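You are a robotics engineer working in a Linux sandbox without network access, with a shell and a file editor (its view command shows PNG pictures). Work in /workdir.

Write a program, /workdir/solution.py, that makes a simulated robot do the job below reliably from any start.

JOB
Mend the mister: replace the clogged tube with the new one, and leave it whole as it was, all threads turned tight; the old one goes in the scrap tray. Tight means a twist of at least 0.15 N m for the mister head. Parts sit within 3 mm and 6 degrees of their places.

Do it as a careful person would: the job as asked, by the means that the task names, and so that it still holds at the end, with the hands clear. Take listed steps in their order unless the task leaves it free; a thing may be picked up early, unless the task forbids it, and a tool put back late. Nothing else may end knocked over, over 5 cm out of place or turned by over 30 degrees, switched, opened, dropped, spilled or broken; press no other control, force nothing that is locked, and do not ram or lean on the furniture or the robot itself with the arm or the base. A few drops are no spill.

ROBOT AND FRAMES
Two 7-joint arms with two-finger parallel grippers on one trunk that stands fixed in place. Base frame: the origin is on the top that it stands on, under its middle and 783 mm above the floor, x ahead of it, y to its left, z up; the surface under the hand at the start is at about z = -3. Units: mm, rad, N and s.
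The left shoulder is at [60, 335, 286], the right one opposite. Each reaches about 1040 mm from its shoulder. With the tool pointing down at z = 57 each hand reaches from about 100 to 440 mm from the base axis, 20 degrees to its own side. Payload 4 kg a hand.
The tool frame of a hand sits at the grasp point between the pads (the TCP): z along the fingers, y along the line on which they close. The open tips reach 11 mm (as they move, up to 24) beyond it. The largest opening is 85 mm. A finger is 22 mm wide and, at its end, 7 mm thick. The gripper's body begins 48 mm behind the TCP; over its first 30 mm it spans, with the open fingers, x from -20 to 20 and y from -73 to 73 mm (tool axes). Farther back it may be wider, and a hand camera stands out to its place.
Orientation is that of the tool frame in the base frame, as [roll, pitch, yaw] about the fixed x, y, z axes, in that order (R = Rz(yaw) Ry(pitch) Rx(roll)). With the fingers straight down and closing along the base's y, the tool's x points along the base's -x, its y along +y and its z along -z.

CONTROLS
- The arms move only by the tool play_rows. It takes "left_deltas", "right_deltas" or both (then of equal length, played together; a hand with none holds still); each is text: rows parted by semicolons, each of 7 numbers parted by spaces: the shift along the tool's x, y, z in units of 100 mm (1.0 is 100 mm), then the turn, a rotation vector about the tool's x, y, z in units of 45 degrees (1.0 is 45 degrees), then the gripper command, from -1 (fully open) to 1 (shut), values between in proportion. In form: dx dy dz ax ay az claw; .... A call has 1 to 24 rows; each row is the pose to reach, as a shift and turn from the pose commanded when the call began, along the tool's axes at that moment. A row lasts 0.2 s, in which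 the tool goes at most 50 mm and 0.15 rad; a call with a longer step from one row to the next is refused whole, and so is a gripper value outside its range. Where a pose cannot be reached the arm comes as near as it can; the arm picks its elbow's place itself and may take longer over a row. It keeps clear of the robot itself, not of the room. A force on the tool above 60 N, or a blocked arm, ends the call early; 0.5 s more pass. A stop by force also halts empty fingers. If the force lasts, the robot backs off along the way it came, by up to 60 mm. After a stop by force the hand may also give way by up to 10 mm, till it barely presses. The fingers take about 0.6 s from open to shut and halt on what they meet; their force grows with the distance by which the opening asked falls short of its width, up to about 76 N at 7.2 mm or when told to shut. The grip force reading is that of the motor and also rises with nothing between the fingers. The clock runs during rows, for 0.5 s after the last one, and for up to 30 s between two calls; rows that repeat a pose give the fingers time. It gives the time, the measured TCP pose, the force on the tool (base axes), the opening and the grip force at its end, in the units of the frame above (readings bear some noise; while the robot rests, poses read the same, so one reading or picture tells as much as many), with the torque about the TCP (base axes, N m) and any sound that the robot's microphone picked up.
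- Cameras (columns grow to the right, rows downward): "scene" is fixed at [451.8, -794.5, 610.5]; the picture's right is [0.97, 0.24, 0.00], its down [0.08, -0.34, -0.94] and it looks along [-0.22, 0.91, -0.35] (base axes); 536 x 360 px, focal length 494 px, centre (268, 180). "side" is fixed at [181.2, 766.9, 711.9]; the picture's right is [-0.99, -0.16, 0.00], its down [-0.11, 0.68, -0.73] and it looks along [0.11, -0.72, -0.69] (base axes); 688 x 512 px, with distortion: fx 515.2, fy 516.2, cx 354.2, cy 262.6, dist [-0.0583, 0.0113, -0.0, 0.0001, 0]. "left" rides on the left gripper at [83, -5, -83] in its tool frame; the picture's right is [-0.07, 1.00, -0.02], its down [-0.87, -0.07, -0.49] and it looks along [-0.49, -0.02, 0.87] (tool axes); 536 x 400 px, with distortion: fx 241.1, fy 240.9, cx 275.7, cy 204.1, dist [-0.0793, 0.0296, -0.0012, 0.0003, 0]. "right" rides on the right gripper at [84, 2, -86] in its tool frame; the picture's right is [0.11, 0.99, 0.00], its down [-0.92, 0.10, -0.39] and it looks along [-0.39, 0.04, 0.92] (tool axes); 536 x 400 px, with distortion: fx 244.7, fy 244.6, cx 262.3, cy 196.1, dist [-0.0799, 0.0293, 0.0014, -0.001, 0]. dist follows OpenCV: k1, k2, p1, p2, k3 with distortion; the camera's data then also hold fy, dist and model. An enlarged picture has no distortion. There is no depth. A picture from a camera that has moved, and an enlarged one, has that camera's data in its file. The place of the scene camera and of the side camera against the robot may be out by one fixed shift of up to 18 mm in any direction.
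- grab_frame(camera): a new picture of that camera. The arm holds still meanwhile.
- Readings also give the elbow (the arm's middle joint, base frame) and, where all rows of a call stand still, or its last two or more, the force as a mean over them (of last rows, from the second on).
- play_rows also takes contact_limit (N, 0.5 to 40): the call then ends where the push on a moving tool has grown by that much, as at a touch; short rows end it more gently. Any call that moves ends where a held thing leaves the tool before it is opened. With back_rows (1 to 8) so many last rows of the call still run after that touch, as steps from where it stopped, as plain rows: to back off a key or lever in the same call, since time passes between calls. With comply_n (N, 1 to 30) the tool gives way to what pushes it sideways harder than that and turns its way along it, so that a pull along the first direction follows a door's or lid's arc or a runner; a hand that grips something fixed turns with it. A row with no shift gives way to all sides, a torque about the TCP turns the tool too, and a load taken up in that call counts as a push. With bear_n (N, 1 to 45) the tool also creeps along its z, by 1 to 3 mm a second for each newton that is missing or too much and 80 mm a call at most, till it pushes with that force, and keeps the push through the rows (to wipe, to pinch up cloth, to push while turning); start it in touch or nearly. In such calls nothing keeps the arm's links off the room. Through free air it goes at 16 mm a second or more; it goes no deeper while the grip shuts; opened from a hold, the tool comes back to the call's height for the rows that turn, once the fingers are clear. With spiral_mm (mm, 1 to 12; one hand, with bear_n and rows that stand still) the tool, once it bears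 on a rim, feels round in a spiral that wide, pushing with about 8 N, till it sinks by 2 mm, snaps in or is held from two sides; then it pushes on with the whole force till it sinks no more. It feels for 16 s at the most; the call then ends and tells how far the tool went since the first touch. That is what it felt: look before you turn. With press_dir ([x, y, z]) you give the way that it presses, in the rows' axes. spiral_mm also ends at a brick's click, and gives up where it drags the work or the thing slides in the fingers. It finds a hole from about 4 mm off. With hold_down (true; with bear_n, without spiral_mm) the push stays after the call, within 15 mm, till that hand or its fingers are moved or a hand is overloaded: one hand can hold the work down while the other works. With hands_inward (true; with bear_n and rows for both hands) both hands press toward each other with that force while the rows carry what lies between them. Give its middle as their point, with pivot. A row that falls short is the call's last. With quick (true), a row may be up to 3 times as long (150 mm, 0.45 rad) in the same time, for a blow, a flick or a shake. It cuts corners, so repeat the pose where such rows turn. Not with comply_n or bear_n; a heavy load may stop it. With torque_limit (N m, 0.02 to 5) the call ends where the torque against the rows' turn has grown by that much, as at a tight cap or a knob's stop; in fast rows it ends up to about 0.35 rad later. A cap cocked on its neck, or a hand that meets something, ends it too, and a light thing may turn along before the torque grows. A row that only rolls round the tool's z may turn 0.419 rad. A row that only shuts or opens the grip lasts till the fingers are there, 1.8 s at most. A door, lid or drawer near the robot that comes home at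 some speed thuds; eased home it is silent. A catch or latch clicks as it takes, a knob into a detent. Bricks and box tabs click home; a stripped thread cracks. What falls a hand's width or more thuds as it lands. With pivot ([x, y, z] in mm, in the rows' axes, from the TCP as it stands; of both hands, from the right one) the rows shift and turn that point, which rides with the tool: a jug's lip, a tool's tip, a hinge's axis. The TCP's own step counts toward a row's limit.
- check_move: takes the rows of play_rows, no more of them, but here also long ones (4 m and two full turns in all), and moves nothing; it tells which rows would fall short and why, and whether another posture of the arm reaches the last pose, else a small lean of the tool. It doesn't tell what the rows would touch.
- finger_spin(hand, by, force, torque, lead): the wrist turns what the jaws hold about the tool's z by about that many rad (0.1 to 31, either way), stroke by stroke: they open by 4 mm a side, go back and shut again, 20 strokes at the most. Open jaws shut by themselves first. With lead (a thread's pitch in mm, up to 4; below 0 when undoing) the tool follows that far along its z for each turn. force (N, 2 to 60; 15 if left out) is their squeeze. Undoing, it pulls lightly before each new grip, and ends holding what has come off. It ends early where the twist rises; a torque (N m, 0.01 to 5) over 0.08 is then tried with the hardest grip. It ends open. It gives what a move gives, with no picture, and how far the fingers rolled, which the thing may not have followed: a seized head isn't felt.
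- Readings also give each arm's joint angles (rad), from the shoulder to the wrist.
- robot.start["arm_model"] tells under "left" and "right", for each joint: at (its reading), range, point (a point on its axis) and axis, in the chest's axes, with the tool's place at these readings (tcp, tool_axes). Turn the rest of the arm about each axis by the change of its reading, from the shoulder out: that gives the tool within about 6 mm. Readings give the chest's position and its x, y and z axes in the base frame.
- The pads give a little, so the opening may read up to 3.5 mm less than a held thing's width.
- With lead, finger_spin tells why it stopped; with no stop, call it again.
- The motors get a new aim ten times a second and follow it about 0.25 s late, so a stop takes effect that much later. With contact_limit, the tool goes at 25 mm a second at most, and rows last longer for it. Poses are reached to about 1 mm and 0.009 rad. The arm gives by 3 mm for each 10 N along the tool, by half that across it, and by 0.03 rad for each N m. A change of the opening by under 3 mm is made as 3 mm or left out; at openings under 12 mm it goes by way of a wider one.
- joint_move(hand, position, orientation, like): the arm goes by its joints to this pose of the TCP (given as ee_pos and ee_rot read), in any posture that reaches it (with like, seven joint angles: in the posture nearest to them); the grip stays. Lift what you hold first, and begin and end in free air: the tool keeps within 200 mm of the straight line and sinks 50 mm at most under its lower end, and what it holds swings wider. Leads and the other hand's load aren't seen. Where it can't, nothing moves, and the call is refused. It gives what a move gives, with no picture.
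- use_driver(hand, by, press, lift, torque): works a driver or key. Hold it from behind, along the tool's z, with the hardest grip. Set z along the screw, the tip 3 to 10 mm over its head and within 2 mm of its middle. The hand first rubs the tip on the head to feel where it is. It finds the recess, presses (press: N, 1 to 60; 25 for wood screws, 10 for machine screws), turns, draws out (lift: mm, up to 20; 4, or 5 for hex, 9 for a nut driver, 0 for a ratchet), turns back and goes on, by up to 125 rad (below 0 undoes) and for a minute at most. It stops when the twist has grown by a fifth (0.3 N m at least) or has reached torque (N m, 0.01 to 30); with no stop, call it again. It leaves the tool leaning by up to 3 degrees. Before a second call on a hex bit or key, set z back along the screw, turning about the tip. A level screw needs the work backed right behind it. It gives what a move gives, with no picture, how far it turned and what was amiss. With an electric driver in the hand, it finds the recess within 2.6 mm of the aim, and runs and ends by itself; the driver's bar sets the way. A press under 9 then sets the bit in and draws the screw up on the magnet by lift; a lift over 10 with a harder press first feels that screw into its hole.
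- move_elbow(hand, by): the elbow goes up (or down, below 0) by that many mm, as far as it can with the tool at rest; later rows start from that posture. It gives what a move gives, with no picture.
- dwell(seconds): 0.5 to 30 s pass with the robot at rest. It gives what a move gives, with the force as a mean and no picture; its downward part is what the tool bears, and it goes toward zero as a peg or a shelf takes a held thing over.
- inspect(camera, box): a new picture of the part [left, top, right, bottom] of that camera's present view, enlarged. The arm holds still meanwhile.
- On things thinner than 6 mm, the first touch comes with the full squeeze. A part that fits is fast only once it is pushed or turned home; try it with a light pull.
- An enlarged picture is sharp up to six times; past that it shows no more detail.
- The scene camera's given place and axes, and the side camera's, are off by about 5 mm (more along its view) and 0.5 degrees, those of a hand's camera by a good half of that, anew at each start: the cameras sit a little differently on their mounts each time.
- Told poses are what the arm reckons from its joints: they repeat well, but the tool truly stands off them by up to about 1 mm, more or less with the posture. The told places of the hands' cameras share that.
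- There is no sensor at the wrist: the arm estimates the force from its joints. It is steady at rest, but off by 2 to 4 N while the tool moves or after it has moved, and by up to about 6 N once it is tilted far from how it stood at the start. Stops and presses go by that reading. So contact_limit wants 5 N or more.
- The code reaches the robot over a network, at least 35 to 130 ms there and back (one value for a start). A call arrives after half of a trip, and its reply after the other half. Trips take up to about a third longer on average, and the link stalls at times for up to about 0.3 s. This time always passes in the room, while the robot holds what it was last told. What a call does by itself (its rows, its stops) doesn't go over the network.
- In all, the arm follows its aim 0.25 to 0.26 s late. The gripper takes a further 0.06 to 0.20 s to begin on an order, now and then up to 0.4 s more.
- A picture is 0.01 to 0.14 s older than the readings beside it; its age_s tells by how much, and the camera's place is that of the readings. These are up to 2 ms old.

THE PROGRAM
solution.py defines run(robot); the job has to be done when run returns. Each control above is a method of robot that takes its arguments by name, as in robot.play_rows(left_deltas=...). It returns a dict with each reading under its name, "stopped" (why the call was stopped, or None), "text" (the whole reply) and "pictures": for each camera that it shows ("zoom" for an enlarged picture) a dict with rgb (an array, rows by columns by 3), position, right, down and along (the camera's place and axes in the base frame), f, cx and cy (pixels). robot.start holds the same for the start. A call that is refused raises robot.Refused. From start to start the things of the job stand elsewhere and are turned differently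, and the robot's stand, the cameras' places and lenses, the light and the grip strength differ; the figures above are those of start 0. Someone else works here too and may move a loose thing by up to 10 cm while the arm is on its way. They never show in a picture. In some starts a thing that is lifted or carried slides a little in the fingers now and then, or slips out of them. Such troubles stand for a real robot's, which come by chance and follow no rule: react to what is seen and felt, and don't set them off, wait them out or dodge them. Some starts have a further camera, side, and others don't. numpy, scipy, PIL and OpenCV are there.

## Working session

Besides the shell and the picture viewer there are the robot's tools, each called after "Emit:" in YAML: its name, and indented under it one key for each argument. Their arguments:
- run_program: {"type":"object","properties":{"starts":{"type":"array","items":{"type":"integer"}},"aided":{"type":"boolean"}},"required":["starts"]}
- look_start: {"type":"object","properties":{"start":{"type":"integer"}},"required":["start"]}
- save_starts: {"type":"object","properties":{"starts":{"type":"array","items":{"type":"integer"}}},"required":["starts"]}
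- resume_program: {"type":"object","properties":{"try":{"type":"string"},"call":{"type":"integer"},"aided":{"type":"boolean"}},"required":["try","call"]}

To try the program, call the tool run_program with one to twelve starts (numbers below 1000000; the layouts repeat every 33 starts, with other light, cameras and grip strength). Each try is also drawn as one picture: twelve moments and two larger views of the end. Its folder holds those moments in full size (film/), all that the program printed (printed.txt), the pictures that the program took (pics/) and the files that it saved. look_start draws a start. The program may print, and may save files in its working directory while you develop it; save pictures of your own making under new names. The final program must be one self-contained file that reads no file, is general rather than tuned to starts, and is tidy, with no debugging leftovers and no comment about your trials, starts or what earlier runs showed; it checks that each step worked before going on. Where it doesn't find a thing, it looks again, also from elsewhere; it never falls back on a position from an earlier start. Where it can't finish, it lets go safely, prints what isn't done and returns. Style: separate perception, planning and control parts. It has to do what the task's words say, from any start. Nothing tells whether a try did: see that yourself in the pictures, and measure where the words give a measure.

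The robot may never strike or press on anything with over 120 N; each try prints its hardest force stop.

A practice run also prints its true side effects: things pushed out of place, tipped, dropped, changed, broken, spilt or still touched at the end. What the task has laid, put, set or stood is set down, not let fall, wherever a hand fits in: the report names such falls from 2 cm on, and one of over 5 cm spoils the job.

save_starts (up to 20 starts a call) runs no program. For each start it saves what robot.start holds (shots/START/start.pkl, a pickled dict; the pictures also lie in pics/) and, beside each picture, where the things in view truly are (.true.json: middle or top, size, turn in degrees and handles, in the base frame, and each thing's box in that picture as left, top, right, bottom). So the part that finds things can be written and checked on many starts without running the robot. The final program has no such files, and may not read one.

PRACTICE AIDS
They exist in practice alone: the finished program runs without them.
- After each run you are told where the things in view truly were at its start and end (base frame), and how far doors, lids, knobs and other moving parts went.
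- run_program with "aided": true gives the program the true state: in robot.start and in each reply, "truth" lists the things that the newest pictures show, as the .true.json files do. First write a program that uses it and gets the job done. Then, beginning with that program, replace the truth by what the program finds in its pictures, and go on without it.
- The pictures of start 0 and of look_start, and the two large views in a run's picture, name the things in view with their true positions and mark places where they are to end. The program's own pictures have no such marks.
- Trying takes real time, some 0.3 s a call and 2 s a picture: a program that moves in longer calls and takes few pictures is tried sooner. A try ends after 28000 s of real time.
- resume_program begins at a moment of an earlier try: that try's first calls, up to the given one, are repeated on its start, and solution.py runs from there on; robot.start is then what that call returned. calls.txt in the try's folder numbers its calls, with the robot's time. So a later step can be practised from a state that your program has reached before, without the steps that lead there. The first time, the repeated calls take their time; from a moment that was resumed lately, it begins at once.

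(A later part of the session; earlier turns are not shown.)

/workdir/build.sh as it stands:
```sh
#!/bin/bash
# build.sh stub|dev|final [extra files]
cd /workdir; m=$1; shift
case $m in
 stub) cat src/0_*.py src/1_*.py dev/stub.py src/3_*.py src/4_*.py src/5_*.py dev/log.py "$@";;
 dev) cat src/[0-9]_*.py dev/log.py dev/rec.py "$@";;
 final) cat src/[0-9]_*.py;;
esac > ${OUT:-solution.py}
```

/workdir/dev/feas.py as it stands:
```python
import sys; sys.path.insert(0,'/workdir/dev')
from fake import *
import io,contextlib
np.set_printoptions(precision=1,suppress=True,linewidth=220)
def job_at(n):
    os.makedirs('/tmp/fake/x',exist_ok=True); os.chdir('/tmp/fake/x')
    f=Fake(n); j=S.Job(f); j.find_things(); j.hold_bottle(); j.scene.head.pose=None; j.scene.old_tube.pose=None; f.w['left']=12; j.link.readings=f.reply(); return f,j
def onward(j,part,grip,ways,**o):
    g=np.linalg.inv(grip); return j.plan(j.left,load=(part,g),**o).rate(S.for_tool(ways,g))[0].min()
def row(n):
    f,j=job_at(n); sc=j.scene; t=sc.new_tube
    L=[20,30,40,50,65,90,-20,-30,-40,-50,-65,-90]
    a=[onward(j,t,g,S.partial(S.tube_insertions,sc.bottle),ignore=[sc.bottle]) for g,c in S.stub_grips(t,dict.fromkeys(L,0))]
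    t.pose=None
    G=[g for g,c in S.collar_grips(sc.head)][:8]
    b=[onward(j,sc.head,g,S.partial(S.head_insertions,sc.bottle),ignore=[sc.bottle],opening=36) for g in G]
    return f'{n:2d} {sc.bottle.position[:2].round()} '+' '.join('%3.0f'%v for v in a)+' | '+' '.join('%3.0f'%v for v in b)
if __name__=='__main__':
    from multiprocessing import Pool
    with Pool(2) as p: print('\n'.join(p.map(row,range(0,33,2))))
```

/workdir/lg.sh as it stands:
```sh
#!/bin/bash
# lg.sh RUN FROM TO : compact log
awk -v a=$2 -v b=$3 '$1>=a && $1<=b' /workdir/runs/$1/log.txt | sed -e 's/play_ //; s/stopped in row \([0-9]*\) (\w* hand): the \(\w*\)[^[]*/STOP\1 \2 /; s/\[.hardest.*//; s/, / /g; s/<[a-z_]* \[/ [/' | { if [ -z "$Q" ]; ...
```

Emit:
run_program:
  starts: [5026,5022]

```text
start 5026: the program ran to its end; ended at 510 s after 253 calls; force stops 0; side effects: none; picture: runs/030_start5026/film.png
truly, at the start (base frame, mm): mister bottle middle [258.0, 158.0, 57.0], turned 140.0 degrees; new tube middle [283.0, 333.0, 67.0], turned 167.0 degrees; mister head middle [245.0, 161.0, 133.0], turned -13.0 degrees; scrap top [183.0, 311.0, 2.0], turned -90.0 degrees; lint roller middle [347.0, 662.0, 140.0], turned -94.0 degrees; iron rest middle [291.0, -103.0, 10.0], turned -83.0 degrees; lid middle [583.0, 702.0, 382.0], turned -92.0 degrees; tube holder middle [283.0, 333.0, 37.0], turned -117.0 degrees; peg basket middle [439.0, 764.0, 578.0], turned -83.0 degrees; laundry detergent middle [583.0, 702.0, 257.0], turned -92.0 degrees; cream shawl middle [605.0, -254.0, 83.0], its own corners [[466.0, -114.0, 81.0], [499.0, -421.0, 81.0], [504.0, -418.0, 87.0], [471.0, -115.0, 87.0]], 28% lying open; white napkin middle [520.0, 238.0, -2.0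], its own corners [[309.0, 392.0, -1.0], [369.0, 50.0, -2.0], [709.0, 96.0, -1.0], [650.0, 438.0, -1.0]], 100% lying open; maroon wrap middle [584.0, -274.0, 63.0], its own corners [[451.0, -115.0, 59.0], [492.0, -473.0, 60.0], [496.0, -466.0, 64.0], [456.0, -117.0, 64.0]], 29% lying open; scrap tray middle [183.0, 311.0, 12.0], turned -90.0 degrees; green scarf middle [579.0, -272.0, 50.0], its own corners [[445.0, -115.0, 47.0], [484.0, -459.0, 48.0], [489.0, -456.0, 50.0], [451.0, -116.0, 49.0]], 28% lying open
truly, at the end (base frame, mm): mister bottle middle [258.0, 158.0, 57.0], turned 143.0 degrees; new tube middle [257.0, 158.0, 71.0], turned -107.0 degrees; mister head middle [271.0, 156.0, 132.0], turned 170.0 degrees; clogged tube middle [186.0, 321.0, 11.0], turned 175.0 degrees; scrap top [183.0, 311.0, 2.0], turned -90.0 degrees; iron rest middle [291.0, -103.0, 10.0], turned -83.0 degrees; tube holder middle [283.0, 333.0, 37.0], turned -117.0 degrees; scrap tray middle [183.0, 311.0, 12.0], turned -90.0 degrees; white napkin middle [520.0, 238.0, -1.0], its own corners [[309.0, 392.0, -1.0], [369.0, 50.0, -2.0], [709.0, 96.0, -1.0], [650.0, 437.0, -1.0]], 100% lying open
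Trying to screw the head on tight: the left arm was stopped (stopped in row 3 (left hand): the arm was blocked (forearm on something outside); the commanded pose is now the measured one).
Trying to screw the head on tight: the left arm was stopped (stopped in row 3 (left hand): the arm was blocked (upper arm on something outside); the commanded pose is now the measured one).
The mister head came tight at 0.77 N m.
Done: the new tube is in, the head is tight and the clogged tube lies in the scrap tray.

start 5022: the program ran to its end; ended at 536 s after 246 calls; force stops 0; side effects: none; picture: runs/030_start5022/film.png
truly, at the start (base frame, mm): mister bottle middle [260.0, 351.0, 68.0], turned -100.0 degrees; new tube middle [242.0, 537.0, 80.0], turned 131.0 degrees; mister head middle [262.0, 366.0, 154.0], turned -100.0 degrees; scrap top [138.0, 531.0, 3.0], turned -67.0 degrees; tube holder middle [242.0, 537.0, 45.0], turned -83.0 degrees; laundry detergent middle [452.0, 910.0, 259.0], turned -94.0 degrees; white napkin middle [502.0, 465.0, 0.0], its own corners [[284.0, 608.0, 0.0], [361.0, 269.0, 0.0], [698.0, 332.0, 1.0], [622.0, 671.0, 0.0]], 100% lying open; iron rest middle [290.0, 74.0, 12.0], turned -95.0 degrees; cream shawl middle [612.0, -22.0, 85.0], its own corners [[466.0, 110.0, 82.0], [515.0, -195.0, 83.0], [519.0, -192.0, 89.0], [471.0, 110.0, 88.0]], 28% lying open; lint roller middle [246.0, 931.0, 141.0], turned -52.0 degrees; maroon wrap middle [593.0, -44.0, 65.0], its own corners [[452.0, 109.0, 60.0], [511.0, -247.0, 61.0], [515.0, -240.0, 66.0], [457.0, 107.0, 66.0]], 29% lying open; green scarf middle [587.0, -42.0, 52.0], its own corners [[446.0, 108.0, 49.0], [502.0, -233.0, 50.0], [507.0, -230.0, 52.0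], [452.0, 107.0, 51.0]], 28% lying open; scrap tray middle [138.0, 531.0, 15.0], turned -67.0 degrees
truly, at the end (base frame, mm): mister bottle middle [259.0, 353.0, 68.0], turned -101.0 degrees; new tube middle [259.0, 352.0, 84.0], turned 107.0 degrees; mister head middle [251.0, 340.0, 154.0], turned 57.0 degrees; clogged tube middle [139.0, 529.0, 14.0], turned -167.0 degrees; scrap top [138.0, 531.0, 3.0], turned -67.0 degrees; iron rest middle [290.0, 74.0, 12.0], turned -95.0 degrees; tube holder middle [242.0, 537.0, 45.0], turned -83.0 degrees; scrap tray middle [138.0, 531.0, 15.0], turned -67.0 degrees; white napkin middle [502.0, 465.0, 0.0], its own corners [[284.0, 608.0, 0.0], [361.0, 269.0, 0.0], [698.0, 332.0, 1.0], [622.0, 671.0, 0.0]], 100% lying open
The mister head came tight at 0.66 N m.
Done: the new tube is in, the head is tight and the clogged tube lies in the scrap tray.
```

```bash
cd /workdir && grep "leant\|blocked" runs/030_start5026/log.txt | sed -e 's/stopped in row.*//' -e 's/, / /g' | cut -c1-200 | head; grep -o "the left [a-z ]* leant on something, up to [0-9]* N" runs/030_start5026/log.txt; Q=1 W=175 ./lg.sh 030_start5026 150 253 | sed -e 's/<[a-z_<0-9]*//' 
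```

```text
187 t 363.3 play_ move<let_go<grip_head<screw_head_on [3] L [251.4 140.2 216.9] F [-0.1 -1.0 0.6] Mz -0.18 0.27 w 48.4 q [-0.4 0.7 -1.8 2.1 0.7 1.3 1.4] 
227 t 474.8 play_ move<let_go<grip_head<screw_head_on [3] L [253.2 152.9 218.2] F [1.2 -0.8 0.9] Mz -0.04 0.5 w 48.4 q [-0.5 0.6 -1.8 2.1 0.6 1.2 1.5] 
230 t 478.1 joint move_joints<swing<travel<go [] L [241.7 240.9 226.0] F [0.4 -0.5 -0.2] Mz -0.25 0.48 w 48.4 q [-0.1 0.4 -1.1 2.1 0.4 1.4 1.1]  ['the left upper arm leant on something up to 25 N' 'ha
the left forearm leant on something, up to 61 N
the left upper arm leant on something, up to 88 N
the left upper arm leant on something, up to 25 N
150 t 286.5 feel [14 8.0] L [323.4 231.8 57.9] F [0.6 0.2 1.3] Mz -0.19 0.25 w 48.0 q [0.3 0.4 -0.0 2.4 0.0 0.3 -0.4]  
151 t 288.1 set_opening [3] L [324.6 232.0 58.1] F [0.7 0.4 1.5] Mz -0.15 0.26 w 22.0 q [0.3 0.4 -0.0 2.4 0.0 0.3 -0.4]  
152 t 290.5 feel [9 40.0] L [323.8 232.2 75.0] F [0.9 -0.1 -0.5] Mz -0.34 0.26 w 22.0 q [0.3 0.4 -0.0 2.4 0.0 0.4 -0.4]  
153 t 293.1 feel [10 12] L [324.0 232.3 123.1] F [1.8 -0.3 0.9] Mz -0.38 0.26 w 22.0 q [0.3 0.3 -0.0 2.3 0.0 0.6 -0.4]  
154 t 295.4 travel [5] L [256.3 159.3 205.8] F [0.5 -0.3 0.1] Mz 0.0 0.24 w 22.0 q [0.6 0.0 -0.2 2.2 0.0 0.9 -0.7]  
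155 t 296.2 move [1] L [256.8 159.3 206.0] F [0.5 -0.3 -0.1] Mz 0.0 0.27 w 22.0 q [0.6 0.0 -0.2 2.2 0.0 0.9 -0.7]  
156 t 296.9 move [1] L [257.1 158.1 205.4] F [-0.3 0.7 0.3] Mz -0.07 0.26 w 22.0 q [0.6 0.0 -0.2 2.2 0.0 0.9 -0.7]  
159 t 298.2 move [1] L [257.2 158.3 205.1] F [-0.2 -0.1 0.5] Mz -0.3 0.26 w 22.0 q [0.6 0.0 -0.2 2.2 0.0 0.9 -0.7]  
162 t 299.7 move [1] L [256.3 158.0 204.4] F [-0.1 -1.1 0.1] Mz -0.2 0.25 w 22.0 q [0.6 0.0 -0.2 2.2 0.0 0.9 -0.7]  
163 t 301.5 feel [6 8.0] L [256.3 158.0 175.9] F [0.9 -0.9 1.0] Mz -0.03 0.27 w 22.0 q [0.6 0.1 -0.2 2.2 0.0 0.8 -0.8]  
164 t 303.4 feel [9 6] L [256.9 157.9 172.9] F [0.2 -1.3 1.7] Mz -0.2 0.45 w 22.0 q [0.6 0.1 -0.2 2.3 0.0 0.8 -0.8] STOP7 force ["stopped in row 7 (left hand): t
165 t 309.2 roll [24 0.35] L [257.2 157.6 171.5] F [5.0 -0.2 0.1] Mz -0.24 0.18 w 22.0 q [0.2 0.1 -0.5 2.3 0.1 0.8 2.3]  
166 t 310.7 set_opening [3] L [256.0 158.3 171.8] F [1.2 -0.1 1.9] Mz -0.23 0.34 w 48.4 q [0.2 0.1 -0.5 2.3 0.1 0.8 2.3]  
167 t 311.9 move [3] L [256.4 157.8 236.9] F [1.2 -0.3 0.3] Mz -0.33 0.34 w 48.4 q [0.2 -0.0 -0.5 2.1 0.0 1.0 2.4]  
168 t 322.0 joint move_joints [] L [256.4 156.3 237.4] F [2.1 -0.4 0.7] Mz -0.04 0.32 w 48.4 q [0.2 -0.0 -0.5 2.1 0.0 1.0 -0.7]  
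169 t 322.8 move [1] L [256.4 156.3 237.4] F [2.1 -0.4 0.7] Mz -0.04 0.35 w 48.4 q [0.2 -0.0 -0.5 2.1 0.0 1.0 -0.7]  
172 t 324.3 move [1] L [257.5 157.6 237.5] F [0.4 -1.1 0.1] Mz -0.2 0.36 w 48.4 q [0.2 -0.0 -0.5 2.1 -0.0 1.0 -0.7]  
173 t 327.5 feel [13 8.0] L [257.1 157.4 171.5] F [0.1 -1.1 2.6] Mz -0.06 0.32 w 48.4 q [0.2 0.1 -0.5 2.2 0.1 0.8 -0.8]  
174 t 329.1 set_opening [3] L [257.1 157.7 172.1] F [0.8 -0.5 2.5] Mz -0.05 0.37 w 22.0 q [0.2 0.1 -0.5 2.2 0.1 0.8 -0.8]  
175 t 334.5 roll [24 0.35] L [257.7 157.5 171.1] F [4.1 1.2 0.8] Mz -0.47 0.28 w 22.0 q [-0.2 0.2 -1.1 2.2 0.3 0.8 2.0]  
176 t 336.2 set_opening [3] L [256.9 157.5 171.0] F [1.5 0.0 0.4] Mz -0.54 0.43 w 48.4 q [-0.2 0.3 -1.1 2.2 0.3 0.8 2.1]  
177 t 337.4 move [3] L [257.3 157.7 236.3] F [0.9 0.8 -0.5] Mz -0.31 0.42 w 48.4 q [-0.5 0.0 -1.3 2.1 0.0 1.0 2.4]  
178 t 347.4 joint move_joints [] L [257.5 157.9 236.3] F [0.5 -0.5 0.0] Mz -0.34 0.45 w 48.4 q [-0.2 0.0 -0.9 2.1 0.0 1.0 -0.7]  
179 t 348.1 move [1] L [257.5 157.9 236.3] F [0.5 -0.5 0.0] Mz -0.34 0.41 w 48.4 q [-0.2 0.0 -0.9 2.1 0.0 1.0 -0.7]  
182 t 349.5 move [1] L [257.6 158.0 236.2] F [-0.3 -0.1 0.7] Mz -0.33 0.43 w 48.4 q [-0.2 0.0 -0.9 2.1 0.0 1.0 -0.7]  
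183 t 352.7 feel [13 8.0] L [257.3 157.7 170.1] F [0.1 -1.2 1.9] Mz 0.03 0.45 w 48.4 q [-0.1 0.2 -0.9 2.2 0.2 0.8 -1.0]  
184 t 354.4 set_opening [3] L [257.2 157.8 170.6] F [0.1 -1.0 2.7] Mz 0.01 0.45 w 22.3 q [-0.1 0.2 -0.9 2.2 0.2 0.8 -1.0]  
185 t 359.8 roll [24 0.35] L [258.1 157.8 169.4] F [2.2 0.9 1.2] Mz -0.15 0.3 w 22.3 q [-0.4 0.8 -1.7 2.2 0.8 1.2 1.3]  
186 t 361.2 set_opening [3] L [257.1 157.6 169.6] F [0.7 -0.4 1.8] Mz -0.1 0.3 w 48.4 q [-0.4 0.8 -1.7 2.2 0.8 1.2 1.3]  
187 t 363.3 move [3] L [251.4 140.2 216.9] F [-0.1 -1.0 0.6] Mz -0.18 0.27 w 48.4 q [-0.4 0.7 -1.8 2.1 0.7 1.3 1.4] STOP3 arm ['the left forearm leant on some
190 t 366.0 joint move_joints [] L [285.3 158.5 252.2] F [1.4 -0.9 0.4] Mz -0.26 0.27 w 48.4 q [-0.1 0.5 -1.3 1.9 0.6 1.5 1.1]  
191 t 368.6 joint move_joints [] L [249.5 250.2 220.2] F [0.2 0.7 0.0] Mz -0.11 0.28 w 48.4 q [0.2 0.3 -0.8 2.0 0.4 1.4 0.4]  
192 t 372.7 joint move_joints [] L [256.5 158.2 234.3] F [1.0 0.5 -1.8] Mz -0.27 0.24 w 48.4 q [0.6 -0.0 -0.1 2.1 -0.0 1.0 -0.7]  
193 t 373.4 move [1] L [256.7 158.0 234.4] F [1.3 0.1 -1.2] Mz -0.25 0.25 w 48.4 q [0.6 -0.0 -0.1 2.1 -0.0 1.0 -0.7]  
196 t 374.8 move [1] L [256.7 158.0 234.3] F [1.4 0.1 -1.2] Mz -0.25 0.29 w 48.4 q [0.6 -0.0 -0.1 2.1 -0.0 1.0 -0.7]  
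197 t 377.9 feel [13 8.0] L [257.7 158.0 169.1] F [1.3 -1.1 0.7] Mz -0.01 0.27 w 48.4 q [0.7 0.1 -0.0 2.3 -0.0 0.8 -0.7]  
198 t 379.7 set_opening [3] L [257.7 158.0 169.3] F [1.2 -1.0 1.1] Mz -0.01 0.28 w 22.0 q [0.7 0.1 -0.0 2.3 -0.0 0.8 -0.7]  
199 t 385.1 roll [24 0.35] L [257.7 158.4 168.8] F [0.9 0.8 1.6] Mz -0.18 0.29 w 22.0 q [0.6 0.1 -0.1 2.3 0.0 0.8 0.3]  
200 t 390.5 roll [24 0.35] L [257.1 158.2 168.6] F [3.2 -0.7 0.5] Mz -0.27 0.41 w 22.0 q [0.5 0.1 -0.2 2.3 0.0 0.8 1.3]  
201 t 397.1 roll [24 0.35] L [257.4 157.8 168.1] F [3.8 0.2 2.2] Mz 0.01 0.36 w 22.0 q [0.4 0.1 -0.4 2.3 0.1 0.8 2.3]  
202 t 398.5 set_opening [3] L [256.8 157.9 168.1] F [1.9 -0.4 1.0] Mz -0.11 0.35 w 48.4 q [0.4 0.1 -0.4 2.3 0.1 0.8 2.3]  
203 t 399.6 move [3] L [257.0 158.1 233.4] F [2.0 -1.6 0.7] Mz -0.31 0.35 w 48.4 q [0.3 -0.0 -0.4 2.1 -0.0 1.0 2.4]  
204 t 409.6 joint move_joints [] L [257.3 158.1 233.7] F [0.9 -2.6 1.4] Mz -0.27 0.39 w 48.4 q [0.3 -0.0 -0.4 2.1 -0.0 1.0 -0.7]  
205 t 410.4 move [1] L [257.2 158.1 233.6] F [0.9 -2.5 1.3] Mz -0.27 0.37 w 48.4 q [0.3 -0.0 -0.4 2.1 -0.0 1.0 -0.7]  
208 t 411.7 move [1] L [257.1 158.0 232.5] F [1.3 -2.1 1.2] Mz -0.16 0.39 w 48.4 q [0.3 -0.0 -0.4 2.1 0.0 1.0 -0.7]  
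209 t 414.9 feel [13 8.0] L [257.0 157.7 167.8] F [0.6 -1.6 -0.9] Mz -0.06 0.35 w 48.4 q [0.4 0.1 -0.4 2.3 0.1 0.8 -0.8]  
210 t 416.5 set_opening [3] L [257.0 157.8 168.1] F [0.6 -0.9 -0.2] Mz -0.03 0.38 w 22.0 q [0.4 0.1 -0.4 2.3 0.1 0.8 -0.8]  
211 t 422.2 roll [24 0.35] L [257.5 158.7 167.5] F [0.0 -0.3 0.6] Mz -0.25 0.36 w 22.0 q [0.2 0.1 -0.5 2.3 0.1 0.8 0.2]  
212 t 428.9 roll [24 0.35] L [257.9 158.8 167.1] F [1.3 0.1 1.6] Mz -0.16 0.26 w 22.0 q [0.1 0.2 -0.7 2.3 0.1 0.8 1.2]  
213 t 434.7 roll [24 0.35] L [258.1 157.7 166.6] F [4.6 -0.9 0.8] Mz -0.1 0.33 w 22.0 q [-0.1 0.2 -0.9 2.3 0.2 0.8 2.1]  
214 t 436.2 set_opening [3] L [257.4 158.0 166.2] F [1.4 -1.7 0.3] Mz -0.07 0.2 w 48.4 q [-0.1 0.2 -0.9 2.3 0.2 0.8 2.1]  
215 t 437.4 move [3] L [257.2 157.9 231.5] F [-0.1 0.8 0.3] Mz -0.22 0.21 w 48.4 q [-0.2 0.0 -0.9 2.1 0.0 1.0 2.4]  
216 t 447.4 joint move_joints [] L [257.2 157.2 231.5] F [3.2 -1.1 -0.1] Mz -0.22 0.2 w 48.4 q [-0.1 0.0 -0.8 2.1 0.0 1.0 -0.8]  
217 t 448.1 move [1] L [257.2 157.2 231.5] F [3.3 -1.1 0.0] Mz -0.2 0.22 w 48.4 q [-0.1 0.0 -0.8 2.1 0.0 1.0 -0.8]  
220 t 449.4 move [1] L [257.0 158.3 231.5] F [3.6 -0.4 -0.5] Mz -0.19 0.22 w 48.4 q [-0.1 0.0 -0.8 2.1 0.0 1.0 -0.8]  
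221 t 452.6 feel [13 8.0] L [257.0 158.0 166.6] F [0.9 -1.6 -0.6] Mz -0.2 0.24 w 48.4 q [0.0 0.2 -0.8 2.3 0.2 0.8 -1.0]  
222 t 454.2 set_opening [3] L [257.0 158.0 166.6] F [0.9 -1.8 -0.4] Mz -0.19 0.21 w 22.0 q [0.0 0.2 -0.8 2.3 0.2 0.8 -1.0]  
223 t 460.4 roll [24 0.35] L [257.5 158.5 166.2] F [1.1 0.2 1.2] Mz -0.19 0.27 w 22.0 q [-0.2 0.2 -1.0 2.3 0.3 0.8 -0.0]  
224 t 466.2 roll [24 0.35] L [258.1 158.4 165.9] F [2.0 0.7 1.3] Mz -0.19 0.34 w 22.0 q [-0.3 0.4 -1.3 2.3 0.5 0.9 0.7]  
225 t 471.9 roll [24 0.35] L [258.3 158.0 165.5] F [2.3 0.6 0.9] Mz 0.06 0.3 w 22.0 q [-0.4 0.6 -1.6 2.2 0.8 1.1 1.4]  
226 t 473.5 set_opening [3] L [257.2 157.9 165.5] F [0.8 -0.7 0.2] Mz -0.07 0.48 w 48.4 q [-0.4 0.6 -1.6 2.2 0.8 1.1 1.4]  
227 t 474.8 move [3] L [253.2 152.9 218.2] F [1.2 -0.8 0.9] Mz -0.04 0.5 w 48.4 q [-0.5 0.6 -1.8 2.1 0.6 1.2 1.5] STOP3 arm ['the left upper arm leant on some
230 t 478.1 joint move_joints [] L [241.7 240.9 226.0] F [0.4 -0.5 -0.2] Mz -0.25 0.48 w 48.4 q [-0.1 0.4 -1.1 2.1 0.4 1.4 1.1]  ['the left upper arm leant on som
231 t 481.8 joint move_joints [] L [274.0 193.0 213.7] F [-0.2 -1.7 1.1] Mz -0.08 0.47 w 48.4 q [0.2 0.1 -0.5 2.1 0.2 1.0 0.1]  
232 t 485.4 joint move_joints [] L [257.1 157.4 230.2] F [1.0 0.5 2.3] Mz -0.18 0.46 w 48.4 q [0.4 -0.0 -0.3 2.1 -0.0 1.0 -0.8]  
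233 t 486.2 move [1] L [256.9 157.5 230.0] F [0.9 0.6 2.3] Mz -0.18 0.46 w 48.4 q [0.4 -0.0 -0.3 2.1 -0.0 1.0 -0.8]  
236 t 487.7 move [1] L [257.9 157.9 230.0] F [0.8 0.6 2.2] Mz -0.17 0.45 w 48.4 q [0.4 -0.0 -0.3 2.1 -0.0 1.0 -0.8]  
237 t 490.9 feel [13 8.0] L [257.9 157.9 164.6] F [-0.5 -2.0 1.1] Mz -0.07 0.47 w 48.4 q [0.4 0.1 -0.3 2.3 0.1 0.8 -0.8]  
238 t 492.4 set_opening [3] L [257.8 158.0 164.8] F [-0.5 -1.9 1.3] Mz -0.07 0.47 w 22.3 q [0.4 0.1 -0.3 2.3 0.1 0.8 -0.8]  
239 t 495.7 roll [24 0.35] L [258.4 158.3 164.7] F [-0.4 -1.8 2.7] Mz -0.11 0.19 w 22.0 q [0.4 0.1 -0.4 2.3 0.1 0.8 -0.6] STOP8 torque 
240 t 496.7 roll [2] L [258.7 158.2 164.8] F [0.1 -1.9 2.3] Mz 0.1 0.05 w 22.0 q [0.4 0.1 -0.4 2.3 0.1 0.8 -0.6]  
241 t 497.6 roll [2] L [258.8 158.2 164.8] F [0.0 -1.2 2.4] Mz 0.34 -0.19 w 22.0 q [0.4 0.1 -0.4 2.3 0.1 0.8 -0.6]  
242 t 498.6 roll [2] L [258.8 158.3 164.9] F [0.1 0.3 1.4] Mz 0.77 -0.74 w 22.0 q [0.4 0.1 -0.4 2.3 0.1 0.8 -0.6]  
243 t 500.0 set_opening [3] L [257.9 157.9 164.9] F [-0.3 -1.3 1.6] Mz -0.19 0.24 w 48.4 q [0.4 0.1 -0.4 2.3 0.1 0.7 -0.6]  
244 t 501.1 move [3] L [258.3 158.2 230.0] F [1.0 -1.7 -0.6] Mz -0.3 0.26 w 48.4 q [0.3 -0.0 -0.4 2.1 -0.0 1.0 -0.5]  
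245 t 501.9 move [1] R [258.7 150.7 70.8] F [3.5 -0.6 -2.4] Mz 0.42 -0.25 w 49.3 q [0.5 1.2 -0.2 2.2 1.1 -1.3 0.3]  
248 t 504.2 feel [7 6] R [258.7 150.6 70.8] F [3.8 -0.8 -1.9] Mz 0.43 -0.26 w 49.3 q [0.5 1.2 -0.2 2.2 1.1 -1.3 0.3] STOP6 force 
249 t 505.8 set_opening [3] R [258.4 151.6 70.7] F [3.3 -1.0 -2.6] Mz 0.33 -0.25 w 56.1 q [0.5 1.2 -0.2 2.2 1.1 -1.3 0.3]  
250 t 507.6 set_opening [3] R [258.4 151.6 70.7] F [3.3 -1.0 -2.9] Mz 0.34 -0.26 w 84.9 q [0.5 1.2 -0.2 2.2 1.1 -1.3 0.3]  
251 t 509.3 move [6] R [272.2 87.6 79.1] F [3.8 -0.3 -3.2] Mz 0.47 -0.26 w 84.9 q [0.4 1.2 -0.1 2.3 1.3 -1.3 0.3]  
```

```bash
cd /workdir && cat dev/rd.py | head -60; cat dev/why2.py | head -50; cat dev/rec.py | head -70; cat runs/030_start5026/looks.txt | tail -22 | cut -c1-40 | tr '\n' ' '
```

```text
import pickle,glob,sys,cv2,numpy as np
sys.path.insert(0,'/workdir/dev')
from vis import save
def look(run,n):
    d=pickle.load(open(f'/workdir/runs/{run}/look{n:03d}.pkl','rb'))
    for p in d['pics'].values(): p['rgb']=cv2.imdecode(p['rgb'],1)
    return d
def count(run): return len(glob.glob(f'/workdir/runs/{run}/look*.pkl'))
def label(im,t):
    im=im.copy(); cv2.putText(im,t,(3,14),0,.45,(255,255,0),1,cv2.LINE_AA); return im
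RUNS=sorted(f.split('/')[-2] for f in glob.glob('/workdir/runs/01[2345]*/look001.pkl'))
def module(*parts):
    import types
    S=types.ModuleType('S'); src=''.join(open(f).read() for p in parts for f in sorted(glob.glob(f'/workdir/src/{p}_*.py')))
    open('/tmp/S.py','w').write(src); exec(compile(src,'/tmp/S.py','exec'),S.__dict__); return S
def tool(d,h):
    from scipy.spatial.transform import Rotation
    T=np.eye(4); T[:3,3]=d['readings'][h+'_ee_pos']; T[:3,:3]=Rotation.from_euler('xyz',d['readings'][h+'_ee_rot']).as_matrix(); return T
def bright(im,g=.6): return (255*(im/255.)**g).astype(np.uint8)
NAMES={'mister bottle':'bottle','mister head':'head','new tube':'new_tube','clogged tube':'old_tube','tube holder':'holder','scrap tray':'tray'}
def true_scale(run):
    from vis import truth
    t=truth(int(run.split('start')[1])) if int(run.split('start')[1])<40 else look(run,1)['truth']
    return (t['mister bottle']['size'][2]+t['new tube']['size'][2]+t['tube holder']['size'][2])/(128+139+86)
def true_pose(S,d,name,s):
    t=d['truth'].get(name)
    if t is None: return None
    c,yaw,tilt=np.array(t['centre'],float),np.radians(t['yaw']),t['tilt']; Z=S.Z
    if name=='mister bottle': return S.pose(c-Z*64*s)
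    if name=='tube holder': return S.pose(c-Z*43*s)
    if name=='scrap tray': return S.pose(c-Z*t['size'][2]/2,Z*yaw)
    if name=='mister head': return S.pose(c,Z*(yaw+np.pi))@S.pose(np.array([-14.75,0,-30])*s)
    if tilt<10: return S.pose(c-Z*69.5*s)
    B=d['belief'][name].copy(); B[:3,3]=c-B[:3,2]*69.5*s; return B
from feas import *
import rd
K=['floor','rightC','leftC','far','other','mast']
def restore(run,n):
    d=rd.look(run,n); f=Fake(int(run.split('start')[1])%33); os.chdir('/tmp/fake/x'); j=S.Job(f); sc=j.scene
    for h in('left','right'): f.q[h]=np.array(d['readings'][h+'_joint angles']); f.w[h]=d['readings'][h+'_grip_width']; f.aim[h]=f.tool(h)
    j.link.readings=f.reply()
    sc.scale,sc.tray.scale,sc.table=d['scale'],d['tray'],d['table']
    for t in (sc.bottle,sc.holder,sc.tray,*sc.parts): t.pose=d['belief'].get(t.name)
    j.eyes.map_table(); j.room.enclose(); return j,d
def why(j,part,grips,ways,**o):
    sc=j.scene; ig=[part,*sc.stands_under(part)]
    P=j.plan(j.left,opening=S.grip_sizes(part)[0],ignore=ig); names=K+[t.name[-6:] for t in sc.known() if t not in ig]
    print('== at',part.position.round(),'axis',part.pose[:3,2].round(2),'x',part.pose[:3,0].round(2),'leftC',j.room.left_corner.round()); out=[]
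    for g,c in grips:
        ch=list(S.picks(part,[(g,c)]))
        if not ch: continue
        R=np.array([S.with_stages(r) for r,_ in ch]); G=P.hand_gaps(R.reshape(-1,4,4)).reshape(len(R),-1,len(names)).min(1); k=G.min(1).argmax(); r=P.rate(ch)[0].min()
        out.append('%d:%s%.0f'%(np.degrees(np.arccos(-g[2,2])),names[G[k].argmin()],G[k].min())+('/%.0f+%.0f'%(r,onward(j,part,g,ways,**o)) if np.isfinite(r) else ''))
    print('  ',' '.join(out))
if __name__=='__main__':
    for run,n in eval(sys.argv[1]):
        j,d=restore(run,n); h=j.scene.head; print(d['truth'].get('mister head',{}).get('tilt'),end=' ')
        why(j,h,S.head_grips(h),S.partial(S.open_places,j.scene,h))

# ===== look recorder (development)
import pickle, time
_TN = {'bottle': 'mister bottle'}
_call2 = Link.call
def _keeping(self, control, **a):
    r = _call2(self, control, **a)
    if control == 'grab_frame':
        if a['camera'] == 'left': self.pics, self.truth = {}, {}
        self.pics[a['camera']] = r['pictures'][a['camera']]
        self.truth.update({t['name']: t for t in r.get('truth') or []})
    return r
Link.call = _keeping
def _note(*a): print(*a, file=open('see.txt', 'a'))
def _wrap(name):
    inner = getattr(Eyes, name)
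    def outer(self, arg):
        thing = getattr(arg, 'held', arg); fresh = self.readings is not self.link.readings
        t = time.process_time(); self.look()
        if fresh:
            self.count = getattr(self, 'count', 0) + 1; left, right = self.hands
            pickle.dump(dict(thing=thing.name, pics={c: dict(p, rgb=cv2.imencode('.png', p['rgb'])[1]) for c, p in self.link.pics.items()}, truth=self.link.truth,
                             readings={k: v for k, v in self.link.readings.items() if k not in ('pictures', 'truth')}, held=left.held and left.held.name, grasp=left.grasp, holding=bool(right.held),
                             belief={t.name: t.pose for t in self.scene.known()}, scale=self.scene.scale, tray=self.scene.tray.scale, table=self.scene.table,
                             cal=[np.median(c, 0) for c in self.calibrations.values()]), open('look%03d.pkl' % self.count, 'wb'))
        self.notes = []; r = inner(self, arg)
        _note('L%d c%d' % (self.count, self.link.n), name[:5], thing.name, r, '%.0fs' % (time.process_time() - t), '|', ' | '.join(self.notes))
        return r
    setattr(Eyes, name, outer)
_wrap('locate'); _wrap('check_grasp')
_best, _believe = Eyes.best_of, Eyes.believe
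def _best_of(self, thing, guesses):
    g = _best(self, thing, guesses)
    if guesses: self.notes.append('%s*%d %.2f/%d' % (thing.name.split()[-1] if 'tube' != thing.name[-4:] else thing.name[:3], len(guesses), g.evidence, g.seen))
    return g
def _believed(self, thing, guess):
    if thing.pose is not None: self.notes[-1] += ' d%.1f' % np.linalg.norm(guess.balls(guess.pose)[:, :3] - thing.balls(thing.pose)[:, :3], axis=1).max()
    else: self.notes[-1] += ' new'
    t = self.link.truth.get(_TN.get(thing.name, thing.name))
    if t:
        c = place(guess.pose, np.array([[14.75, 0, 30] if thing is self.scene.head else [0, 0, thing.shape.corners[:, 2].max() / 2]]) * guess.scale)[0]
        self.notes[-1] += ' E%.1f' % np.linalg.norm(c - t['centre'])
    if thing is self.scene.bottle: self.notes[-1] += ' s%.3f' % guess.scale
    _believe(self, thing, guess)
Eyes.best_of, Eyes.believe = _best_of, _believed
def _m(*a): print(*a, file=open('margins.txt', 'a'))
_seated, _lower, _in_tray, _grip = Scene.seated, Job.lower, Scene.in_tray, Job.grip
def _seated2(self, thing, seat):
    r = np.linalg.inv(self.bottle.at_height(NECK_TOP)) @ thing.at_height(NECK_TOP - seat)
    if np.hypot(*r[:2, 3]) < 30:
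        for k, v in (('xy', np.hypot(*r[:2, 3])), ('z', r[2, 3]), ('tilt', np.degrees(tilt_of(r)))): _m('seated%d_%s' % (seat, k), round(v, 1))
    return _seated(self, thing, seat)
def _lower2(self, goal, beyond):
    r = _lower(self, goal, beyond); _m('lower%d_%s' % (beyond, self.left.held.name[:3]), round(r, 1)); return r
def _in_tray2(self, tube):
    ends = place(np.linalg.inv(self.tray.pose) @ tube.pose, np.outer([0, TUBE_LENGTH * tube.scale], Z))
    m = (TRAY_SIZE * self.tray.scale * (0.5, 0.5, 1.2) - np.abs(ends)).min()
    if m > -20: _m('tray', round(m, 1))
    return _in_tray(self, tube)
def _grip2(self, hand, thing, choices, opening, width, **o):
    route = _grip(self, hand, thing, choices, opening, width, **o)
    _m('gripoff_' + thing.name[:3], round(apart(hand.pose, route[1])[0], 1)); _m('width_' + thing.name[:3], round(hand.width - width, 1)); return route
Scene.seated, Job.lower, Scene.in_tray, Job.grip = _seated2, _lower2, _in_tray2, _grip2
160 grab_frame {'camera': 'left'} 161 grab_frame {'camera': 'right'} 170 grab_frame {'camera': 'left'} 171 grab_frame {'camera': 'right'} 180 grab_frame {'camera': 'left'} 181 grab_frame {'camera': 'right'} 188 grab_frame {'camera': 'left'} 189 grab_frame {'camera': 'right'} 194 grab_frame {'camera': 'left'} 195 grab_frame {'camera': 'right'} 206 grab_frame {'camera': 'left'} 207 grab_frame {'camera': 'right'} 218 grab_frame {'camera': 'left'} 219 grab_frame {'camera': 'right'} 228 grab_frame {'camera': 'left'} 229 grab_frame {'camera': 'right'} 234 grab_frame {'camera': 'left'} 235 grab_frame {'camera': 'right'} 246 grab_frame {'camera': 'left'} 247 grab_frame {'camera': 'right'} 252 grab_frame {'camera': 'left'} 253 grab_frame {'camera': 'right'} 
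```

```bash
cd /workdir && cat dev/fake.py; cat fk.sh
```

```text
"""Kinematic stand-in for the robot: tests planning and the job's logic on saved layouts."""
import os
os.environ['OMP_NUM_THREADS']=os.environ['OPENBLAS_NUM_THREADS']='1'
import sys,pickle,time,subprocess,importlib.util,traceback,numpy as np
sys.path.insert(0,'/workdir/dev')
from vis import truth
from scipy.spatial.transform import Rotation
def module():
    f=f'/tmp/sol_{os.getpid()}.py'
    subprocess.run(['/workdir/build.sh','stub'],env=dict(os.environ,OUT=f))
    spec=importlib.util.spec_from_file_location('S',f); S=importlib.util.module_from_spec(spec); spec.loader.exec_module(S); S.Eyes.RECORD=False
    return S
S=module(); pose=S.pose; Z=S.Z
SH=[S.tube_shape('brown','brown'),S.head_shape()]
import warnings; warnings.simplefilter('ignore')
class Fake:
    class Refused(Exception): pass
    def __init__(s,n,move=None):
        d=pickle.load(open(f'/workdir/shots/{n}/start.pkl','rb')); t=truth(n); d['pictures']={}
        s.start=d; s.t=0; s.arm={h:S.Arm(d,h) for h in('left','right')}
        s.q={h:np.array(d[h+'_joint angles']) for h in s.arm}; s.w={h:85. for h in s.arm}
        s.aim={h:s.tool(h) for h in s.arm}; d.update(s.reply())
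        s.s=k=t['mister bottle']['size'][2]/128; z=t['mister bottle']['foot_top_z'][0]; s.z=z
        xy={'b':np.array(t['mister bottle']['centre'][:2]),'h':np.array(t['tube holder']['centre'][:2]),'t':np.array(t['scrap']['top'][:2])}
        yaw=np.radians(t['scrap']['yaw']); s.size=[t['scrap']['size'][0]+7,t['scrap']['size'][1]+7,30]
        s.lose=None; s.note=''
        s.turns=2.2; s.slip=np.zeros(2); s.noise=0; s.nr=np.random.default_rng(n); hy=0
        if isinstance(move,str) and move[0]=='v':
            r=np.random.default_rng(int(move[1:])*100+n); k2=r.choice([.905,.92,1.085,r.uniform(.92,1.08)]); s.size=[(s.size[0]-7)*k2/k+7,s.size[1],30]; s.s=k=k2
            xy={a:b+r.uniform(-8,8,2) for a,b in xy.items()}; yaw+=r.uniform(-.1,.1); s.turns=r.uniform(2,2.6); s.slip=r.uniform(0,1,2)*(5,2); s.noise=.7; hy=r.uniform(0,360); move=None; s.note=f's={k:.2f}'
        if isinstance(move,str): s.lose={'h':'mister head','o':'clogged tube','n':'new tube'}[move[0]]; s.rng=np.random.default_rng(int(move[1:])*100+n); move=None
        if move is not None:
            r=np.random.default_rng(move*100+n)
            for _ in range(200):
                new=dict(xy); w=r.choice(list('bht')); new[w]=xy[w]+r.uniform(40,100)*S.level(r.uniform(0,7))[:2]
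                out=lambda p:np.linalg.norm(np.maximum(0,np.abs((p-new['t'])@pose(turn=Z*yaw)[:2,:2])-np.array(s.size[:2])/2))
                if np.linalg.norm(new['b']-new['h'])>75 and out(new['b'])>45 and out(new['h'])>35 and out(np.array([60,330]))>70 and new['t'][1]<xy['t'][1]+20 and new['b'][1]>xy['b'][1]-40 and np.linalg.norm(new[w]-[60,330])>120: xy=new;break
        s.xy=xy
        B=pose((*xy['b'],z)); H=pose((*xy['h'],z)); s.thread=0.
        s.P={'mister bottle':B,'tube holder':H,'scrap tray':pose((*xy['t'],z),Z*yaw),'mister head':B@pose(Z*115*k,Z*np.radians(t['mister head']['yaw']+180+hy+(move or 0)*77)),
             'clogged tube':B@pose(Z*10*k),'new tube':H@pose(Z*5.7*k)}
        s.held=None; s.swings=0
    def fall(s):
        if not(s.held and s.held==s.lose): return
        r=s.rng; home=s.xy['h' if s.held=='new tube' else 'b']; now=s.P[s.held][:2,3]
        if np.linalg.norm(now-home)<60: return
        sc=S.Scene(); sc.scale=s.s; sc.tray.scale=np.array(s.size)/S.TRAY_SIZE; T=dict(zip(s.P,(sc.bottle,sc.holder,sc.tray,sc.head,sc.old_tube,sc.new_tube))); th=T[s.held]
        rb=np.vstack([S.gripper_balls(s.w['right']),S.finger_balls(s.w['right'])]); rb[:,:3]=S.place(s.tool('right'),rb[:,:3])
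        tb=sc.tray.balls(s.P['scrap tray'])
        O=np.vstack([t.balls(s.P[n]) for n,t in T.items() if t is not th]+[rb,s.arm['left'].column,tb-(0,0,20,0)])
        turns=th.shape.rests; turn=turns[r.choice([0,1,2,3] if len(turns)>2 else [0,0,0,1])]
        while 1:
            rest=pose(turn=Z*r.uniform(0,7))@turn@pose(-Z*20)
            P=S.shifted(rest,(*(home+(now-home)*r.uniform(0,1.)+r.normal(0,30,2)),s.z+th.depth(rest))); b=th.balls(P)
            if (S.cdist(b[:,:3],O[:,:3])-O[:,3]-b[:,3:]).min()>0: break
        s.note=f'tilt {np.degrees(S.tilt_of(P)):.0f} at {b[:,:2].mean(0).round()}'; s.fell=P; s.P[s.held]=P; s.held=s.lose=None; s.w['left']=0.
    def tool(s,h): return s.arm[h].forward(s.q[h][None])[0][0]
    def reply(s,stopped=None,text=''):
        if hasattr(s,'held'): s.fall()
        r={'t':round(s.t,1),'stopped':stopped,'text':text}
        for h in s.arm:
            T=s.tool(h); m=max(0,-(getattr(s,'thread',0) or 0))*14*(s.held=='mister head' if hasattr(s,'held') else 0)
            r.update({h+'_ee_pos':T[:3,3].round(1).tolist(),h+'_ee_rot':Rotation.from_matrix(T[:3,:3]).as_euler('xyz'),h+'_joint angles':s.q[h],h+'_grip_width':round(s.w[h],1),h+'_contact_force':0,h+'_moment':[0,0,round(m if h=='left' else -m,2)]})
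        return r
    def grab_frame(s,camera):
        return dict(pictures={},truth=[dict(name=n,pose=S.shifted(P,s.nr.normal(0,1,3)*s.noise*np.array([1,1,.5])),centre=P[:3,3],yaw=0,tilt=0,size=s.size if 'tray' in n else [0,0,128*s.s],foot_top_z=[s.z]) for n,P in s.P.items() if n!='clogged tube' or s.thread is None])
    def joint_move(s,hand,position,orientation,like):
        s.t+=np.abs(s.q[hand]-like).max()/0.3; s.q[hand]=np.array(like); s.aim[hand]=s.tool(hand); s.swings+=1
        if hand=='left' and s.held: s.P[s.held]=s.tool(hand)@s.grasp
        return s.reply()
    def play_rows(s,left_deltas=None,right_deltas=None,contact_limit=None,torque_limit=None,**k):
        h='left' if left_deltas else 'right'; rows=np.array([[float(v) for v in r.split()] for r in (left_deltas or right_deltas).split(';')])
        A=prev=s.aim[h]; s.t+=.6; goals=[A@pose(r[:3]*100,r[3:6]*np.pi/4) for r in rows]
        for g in goals:
            d,a=S.offset(prev,g); prev=g
            if np.linalg.norm(d)>50 or np.linalg.norm(a)>(0.419 if np.linalg.norm(a[:2])<1e-3 else 0.15): raise s.Refused('long step')
        for r,g in zip(rows,goals):
            s.t+=.2; q,ok=s.arm[h].solve(g[None],s.q[h][None],8)
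            if not ok[0] or s.arm[h].margin(q).min()<0: s.aim[h]=s.tool(h); return s.reply(text='out of reach')
            if h=='left' and s.held:
                new=g@s.grasp; d,a=S.offset(s.P[s.held],new); B=s.P['mister bottle']; rel=np.linalg.inv(B)@new; over=np.hypot(*rel[:2,3])<5
                if s.held=='mister head' and s.thread is not None:
                    if d[2]>0.9: return s.reply('touch')
                    s.thread+=a[2]
                    if s.thread>s.turns*S.TURN+0.01: s.thread=None
                    elif s.thread<-0.03 and torque_limit: s.q[h]=q[0]; s.aim[h]=g; s.P[s.held]=new; return s.reply('torque')
                elif contact_limit and new[2,3]<s.P[s.held][2,3] and (rel[2,3]<(121.6*s.s if s.held=='mister head' else 10*s.s)-.1 if over else S.Thing('',SH[s.held=='mister head'],s.s).depth(rel)>.1):
                    if s.held=='mister head' and over: s.thread=s.turns*S.TURN
                    return s.reply('touch')
                if s.held=='mister head' and s.thread is not None: new[:2,3]=B[:2,3]
                s.P[s.held]=new
            s.q[h]=q[0]; s.aim[h]=g; w=(1-r[6])/2*85
            if h=='right':
                if w<10 and s.w[h]>80:
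                    for n in('mister bottle','mister head','clogged tube'): s.P[n]=S.shifted(s.P[n],-S.level(S.azimuth_of(g[:3,2]))*s.slip[0]-Z*s.slip[1])
                    s.slip=np.zeros(2)
                s.w[h]=max(w,58*s.s); continue
            if s.held and w>s.w[h]:
                if s.held=='clogged tube' and S.tilt_of(s.P[s.held])>1: s.drop=S.place(s.P[s.held],np.array([[0,0,120*s.s]]))[0,2]-s.z-4-13*s.s; P=s.P[s.held]; hd=S.level(S.azimuth_of(P[:3,2])); s.P[s.held]=S.frame(P[:3,3],np.cross(hd,Z),S.unit(hd+.07*Z))
                s.held=None
            if not s.held:
                s.w[h]=w
                for n,z,wd in(('mister head',50,24),('clogged tube',135,12),('new tube',135,12),('mister head',11,36),('clogged tube',7,12),('new tube',7,12)):
                    if w<wd and np.linalg.norm(S.place(s.P[n],np.array([[0,0,z*s.s]]))[0]-(g@pose(Z*16))[:3,3])<17:
                        s.held=n; s.grasp=np.linalg.inv(g)@s.P[n]; s.w[h]=wd*s.s
                        if 1: s.leans=getattr(s,'leans',[])+[int(round(np.degrees(np.arctan2(-s.grasp[0,2],-s.grasp[2,2]))))]
                        break
        return s.reply()
def one(a):
    import io,contextlib
    n,move=a
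    os.makedirs(f'/tmp/fake/{n}_{move}',exist_ok=True); os.chdir(f'/tmp/fake/{n}_{move}'); open('log.txt','w')
    f=Fake(n,move); t=time.process_time(); out=io.StringIO()
    with contextlib.redirect_stdout(out):
        try: S.run(f)
        except Exception: print(' '.join(traceback.format_exc().split())[-260:])
    pickle.dump(dict(P=f.P,s=f.s,size=f.size,fell=getattr(f,'fell',None),z=f.z),open('end.pkl','wb'))
    lines=list(dict.fromkeys('Trying:'+l.split(':')[-1] for l in out.getvalue().split('\n') if l and 'slipped' not in l and not l.startswith(('Done','Not done'))))
    return f"{n} {move} {'ok' if 'Done' in out.getvalue() else 'FAIL '+str({k:v.round().tolist() for k,v in f.xy.items()})} t={f.t:.0f} cpu={time.process_time()-t:.0f} swings={f.swings} leans={getattr(f,'leans',0)} drop={getattr(f,'drop',-1):.0f} {f.note} "+' '.join(lines)
if __name__=='__main__':
    from multiprocessing import Pool
    ns=eval(sys.argv[1]); moves=eval(sys.argv[2]) if len(sys.argv)>2 else [None]
    import re,collections
    with Pool(2) as p: R=p.map(one,[(n,m) if isinstance(n,int) else n for m in moves for n in ns],1)
    open('/tmp/fake/all.txt','w').write('\n'.join(R))
    bad=[r for r in R if 'FAIL' in r or 'Trying' in r]; print(len(R),'runs',len(bad),'with trouble',sum('FAIL' in r for r in R),'failed')
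    for r in [r for r in bad if "FAIL" in r or os.environ.get("ALL")][:int(os.environ.get('N',10))]: print(r[:420])
    for k in('t','cpu','swings','drop'): print(k,np.percentile([float(re.search(rf' {k}=(\S+)',r).group(1)) for r in R if 'FAIL' not in r] or [0],[0,50,90,100]),end='; ')
    if len(sys.argv)<3 and not bad: print(collections.Counter(re.search(r'leans=(.*?) drop',r).group(1) for r in R))
#!/bin/bash
N=${N:-14} python /workdir/dev/fake.py "$@" | sed 's/there is //g; s/0, 0, 0, 0, 0,//; s/{.*}//; s/Trying: //g' | cut -c1-250
```

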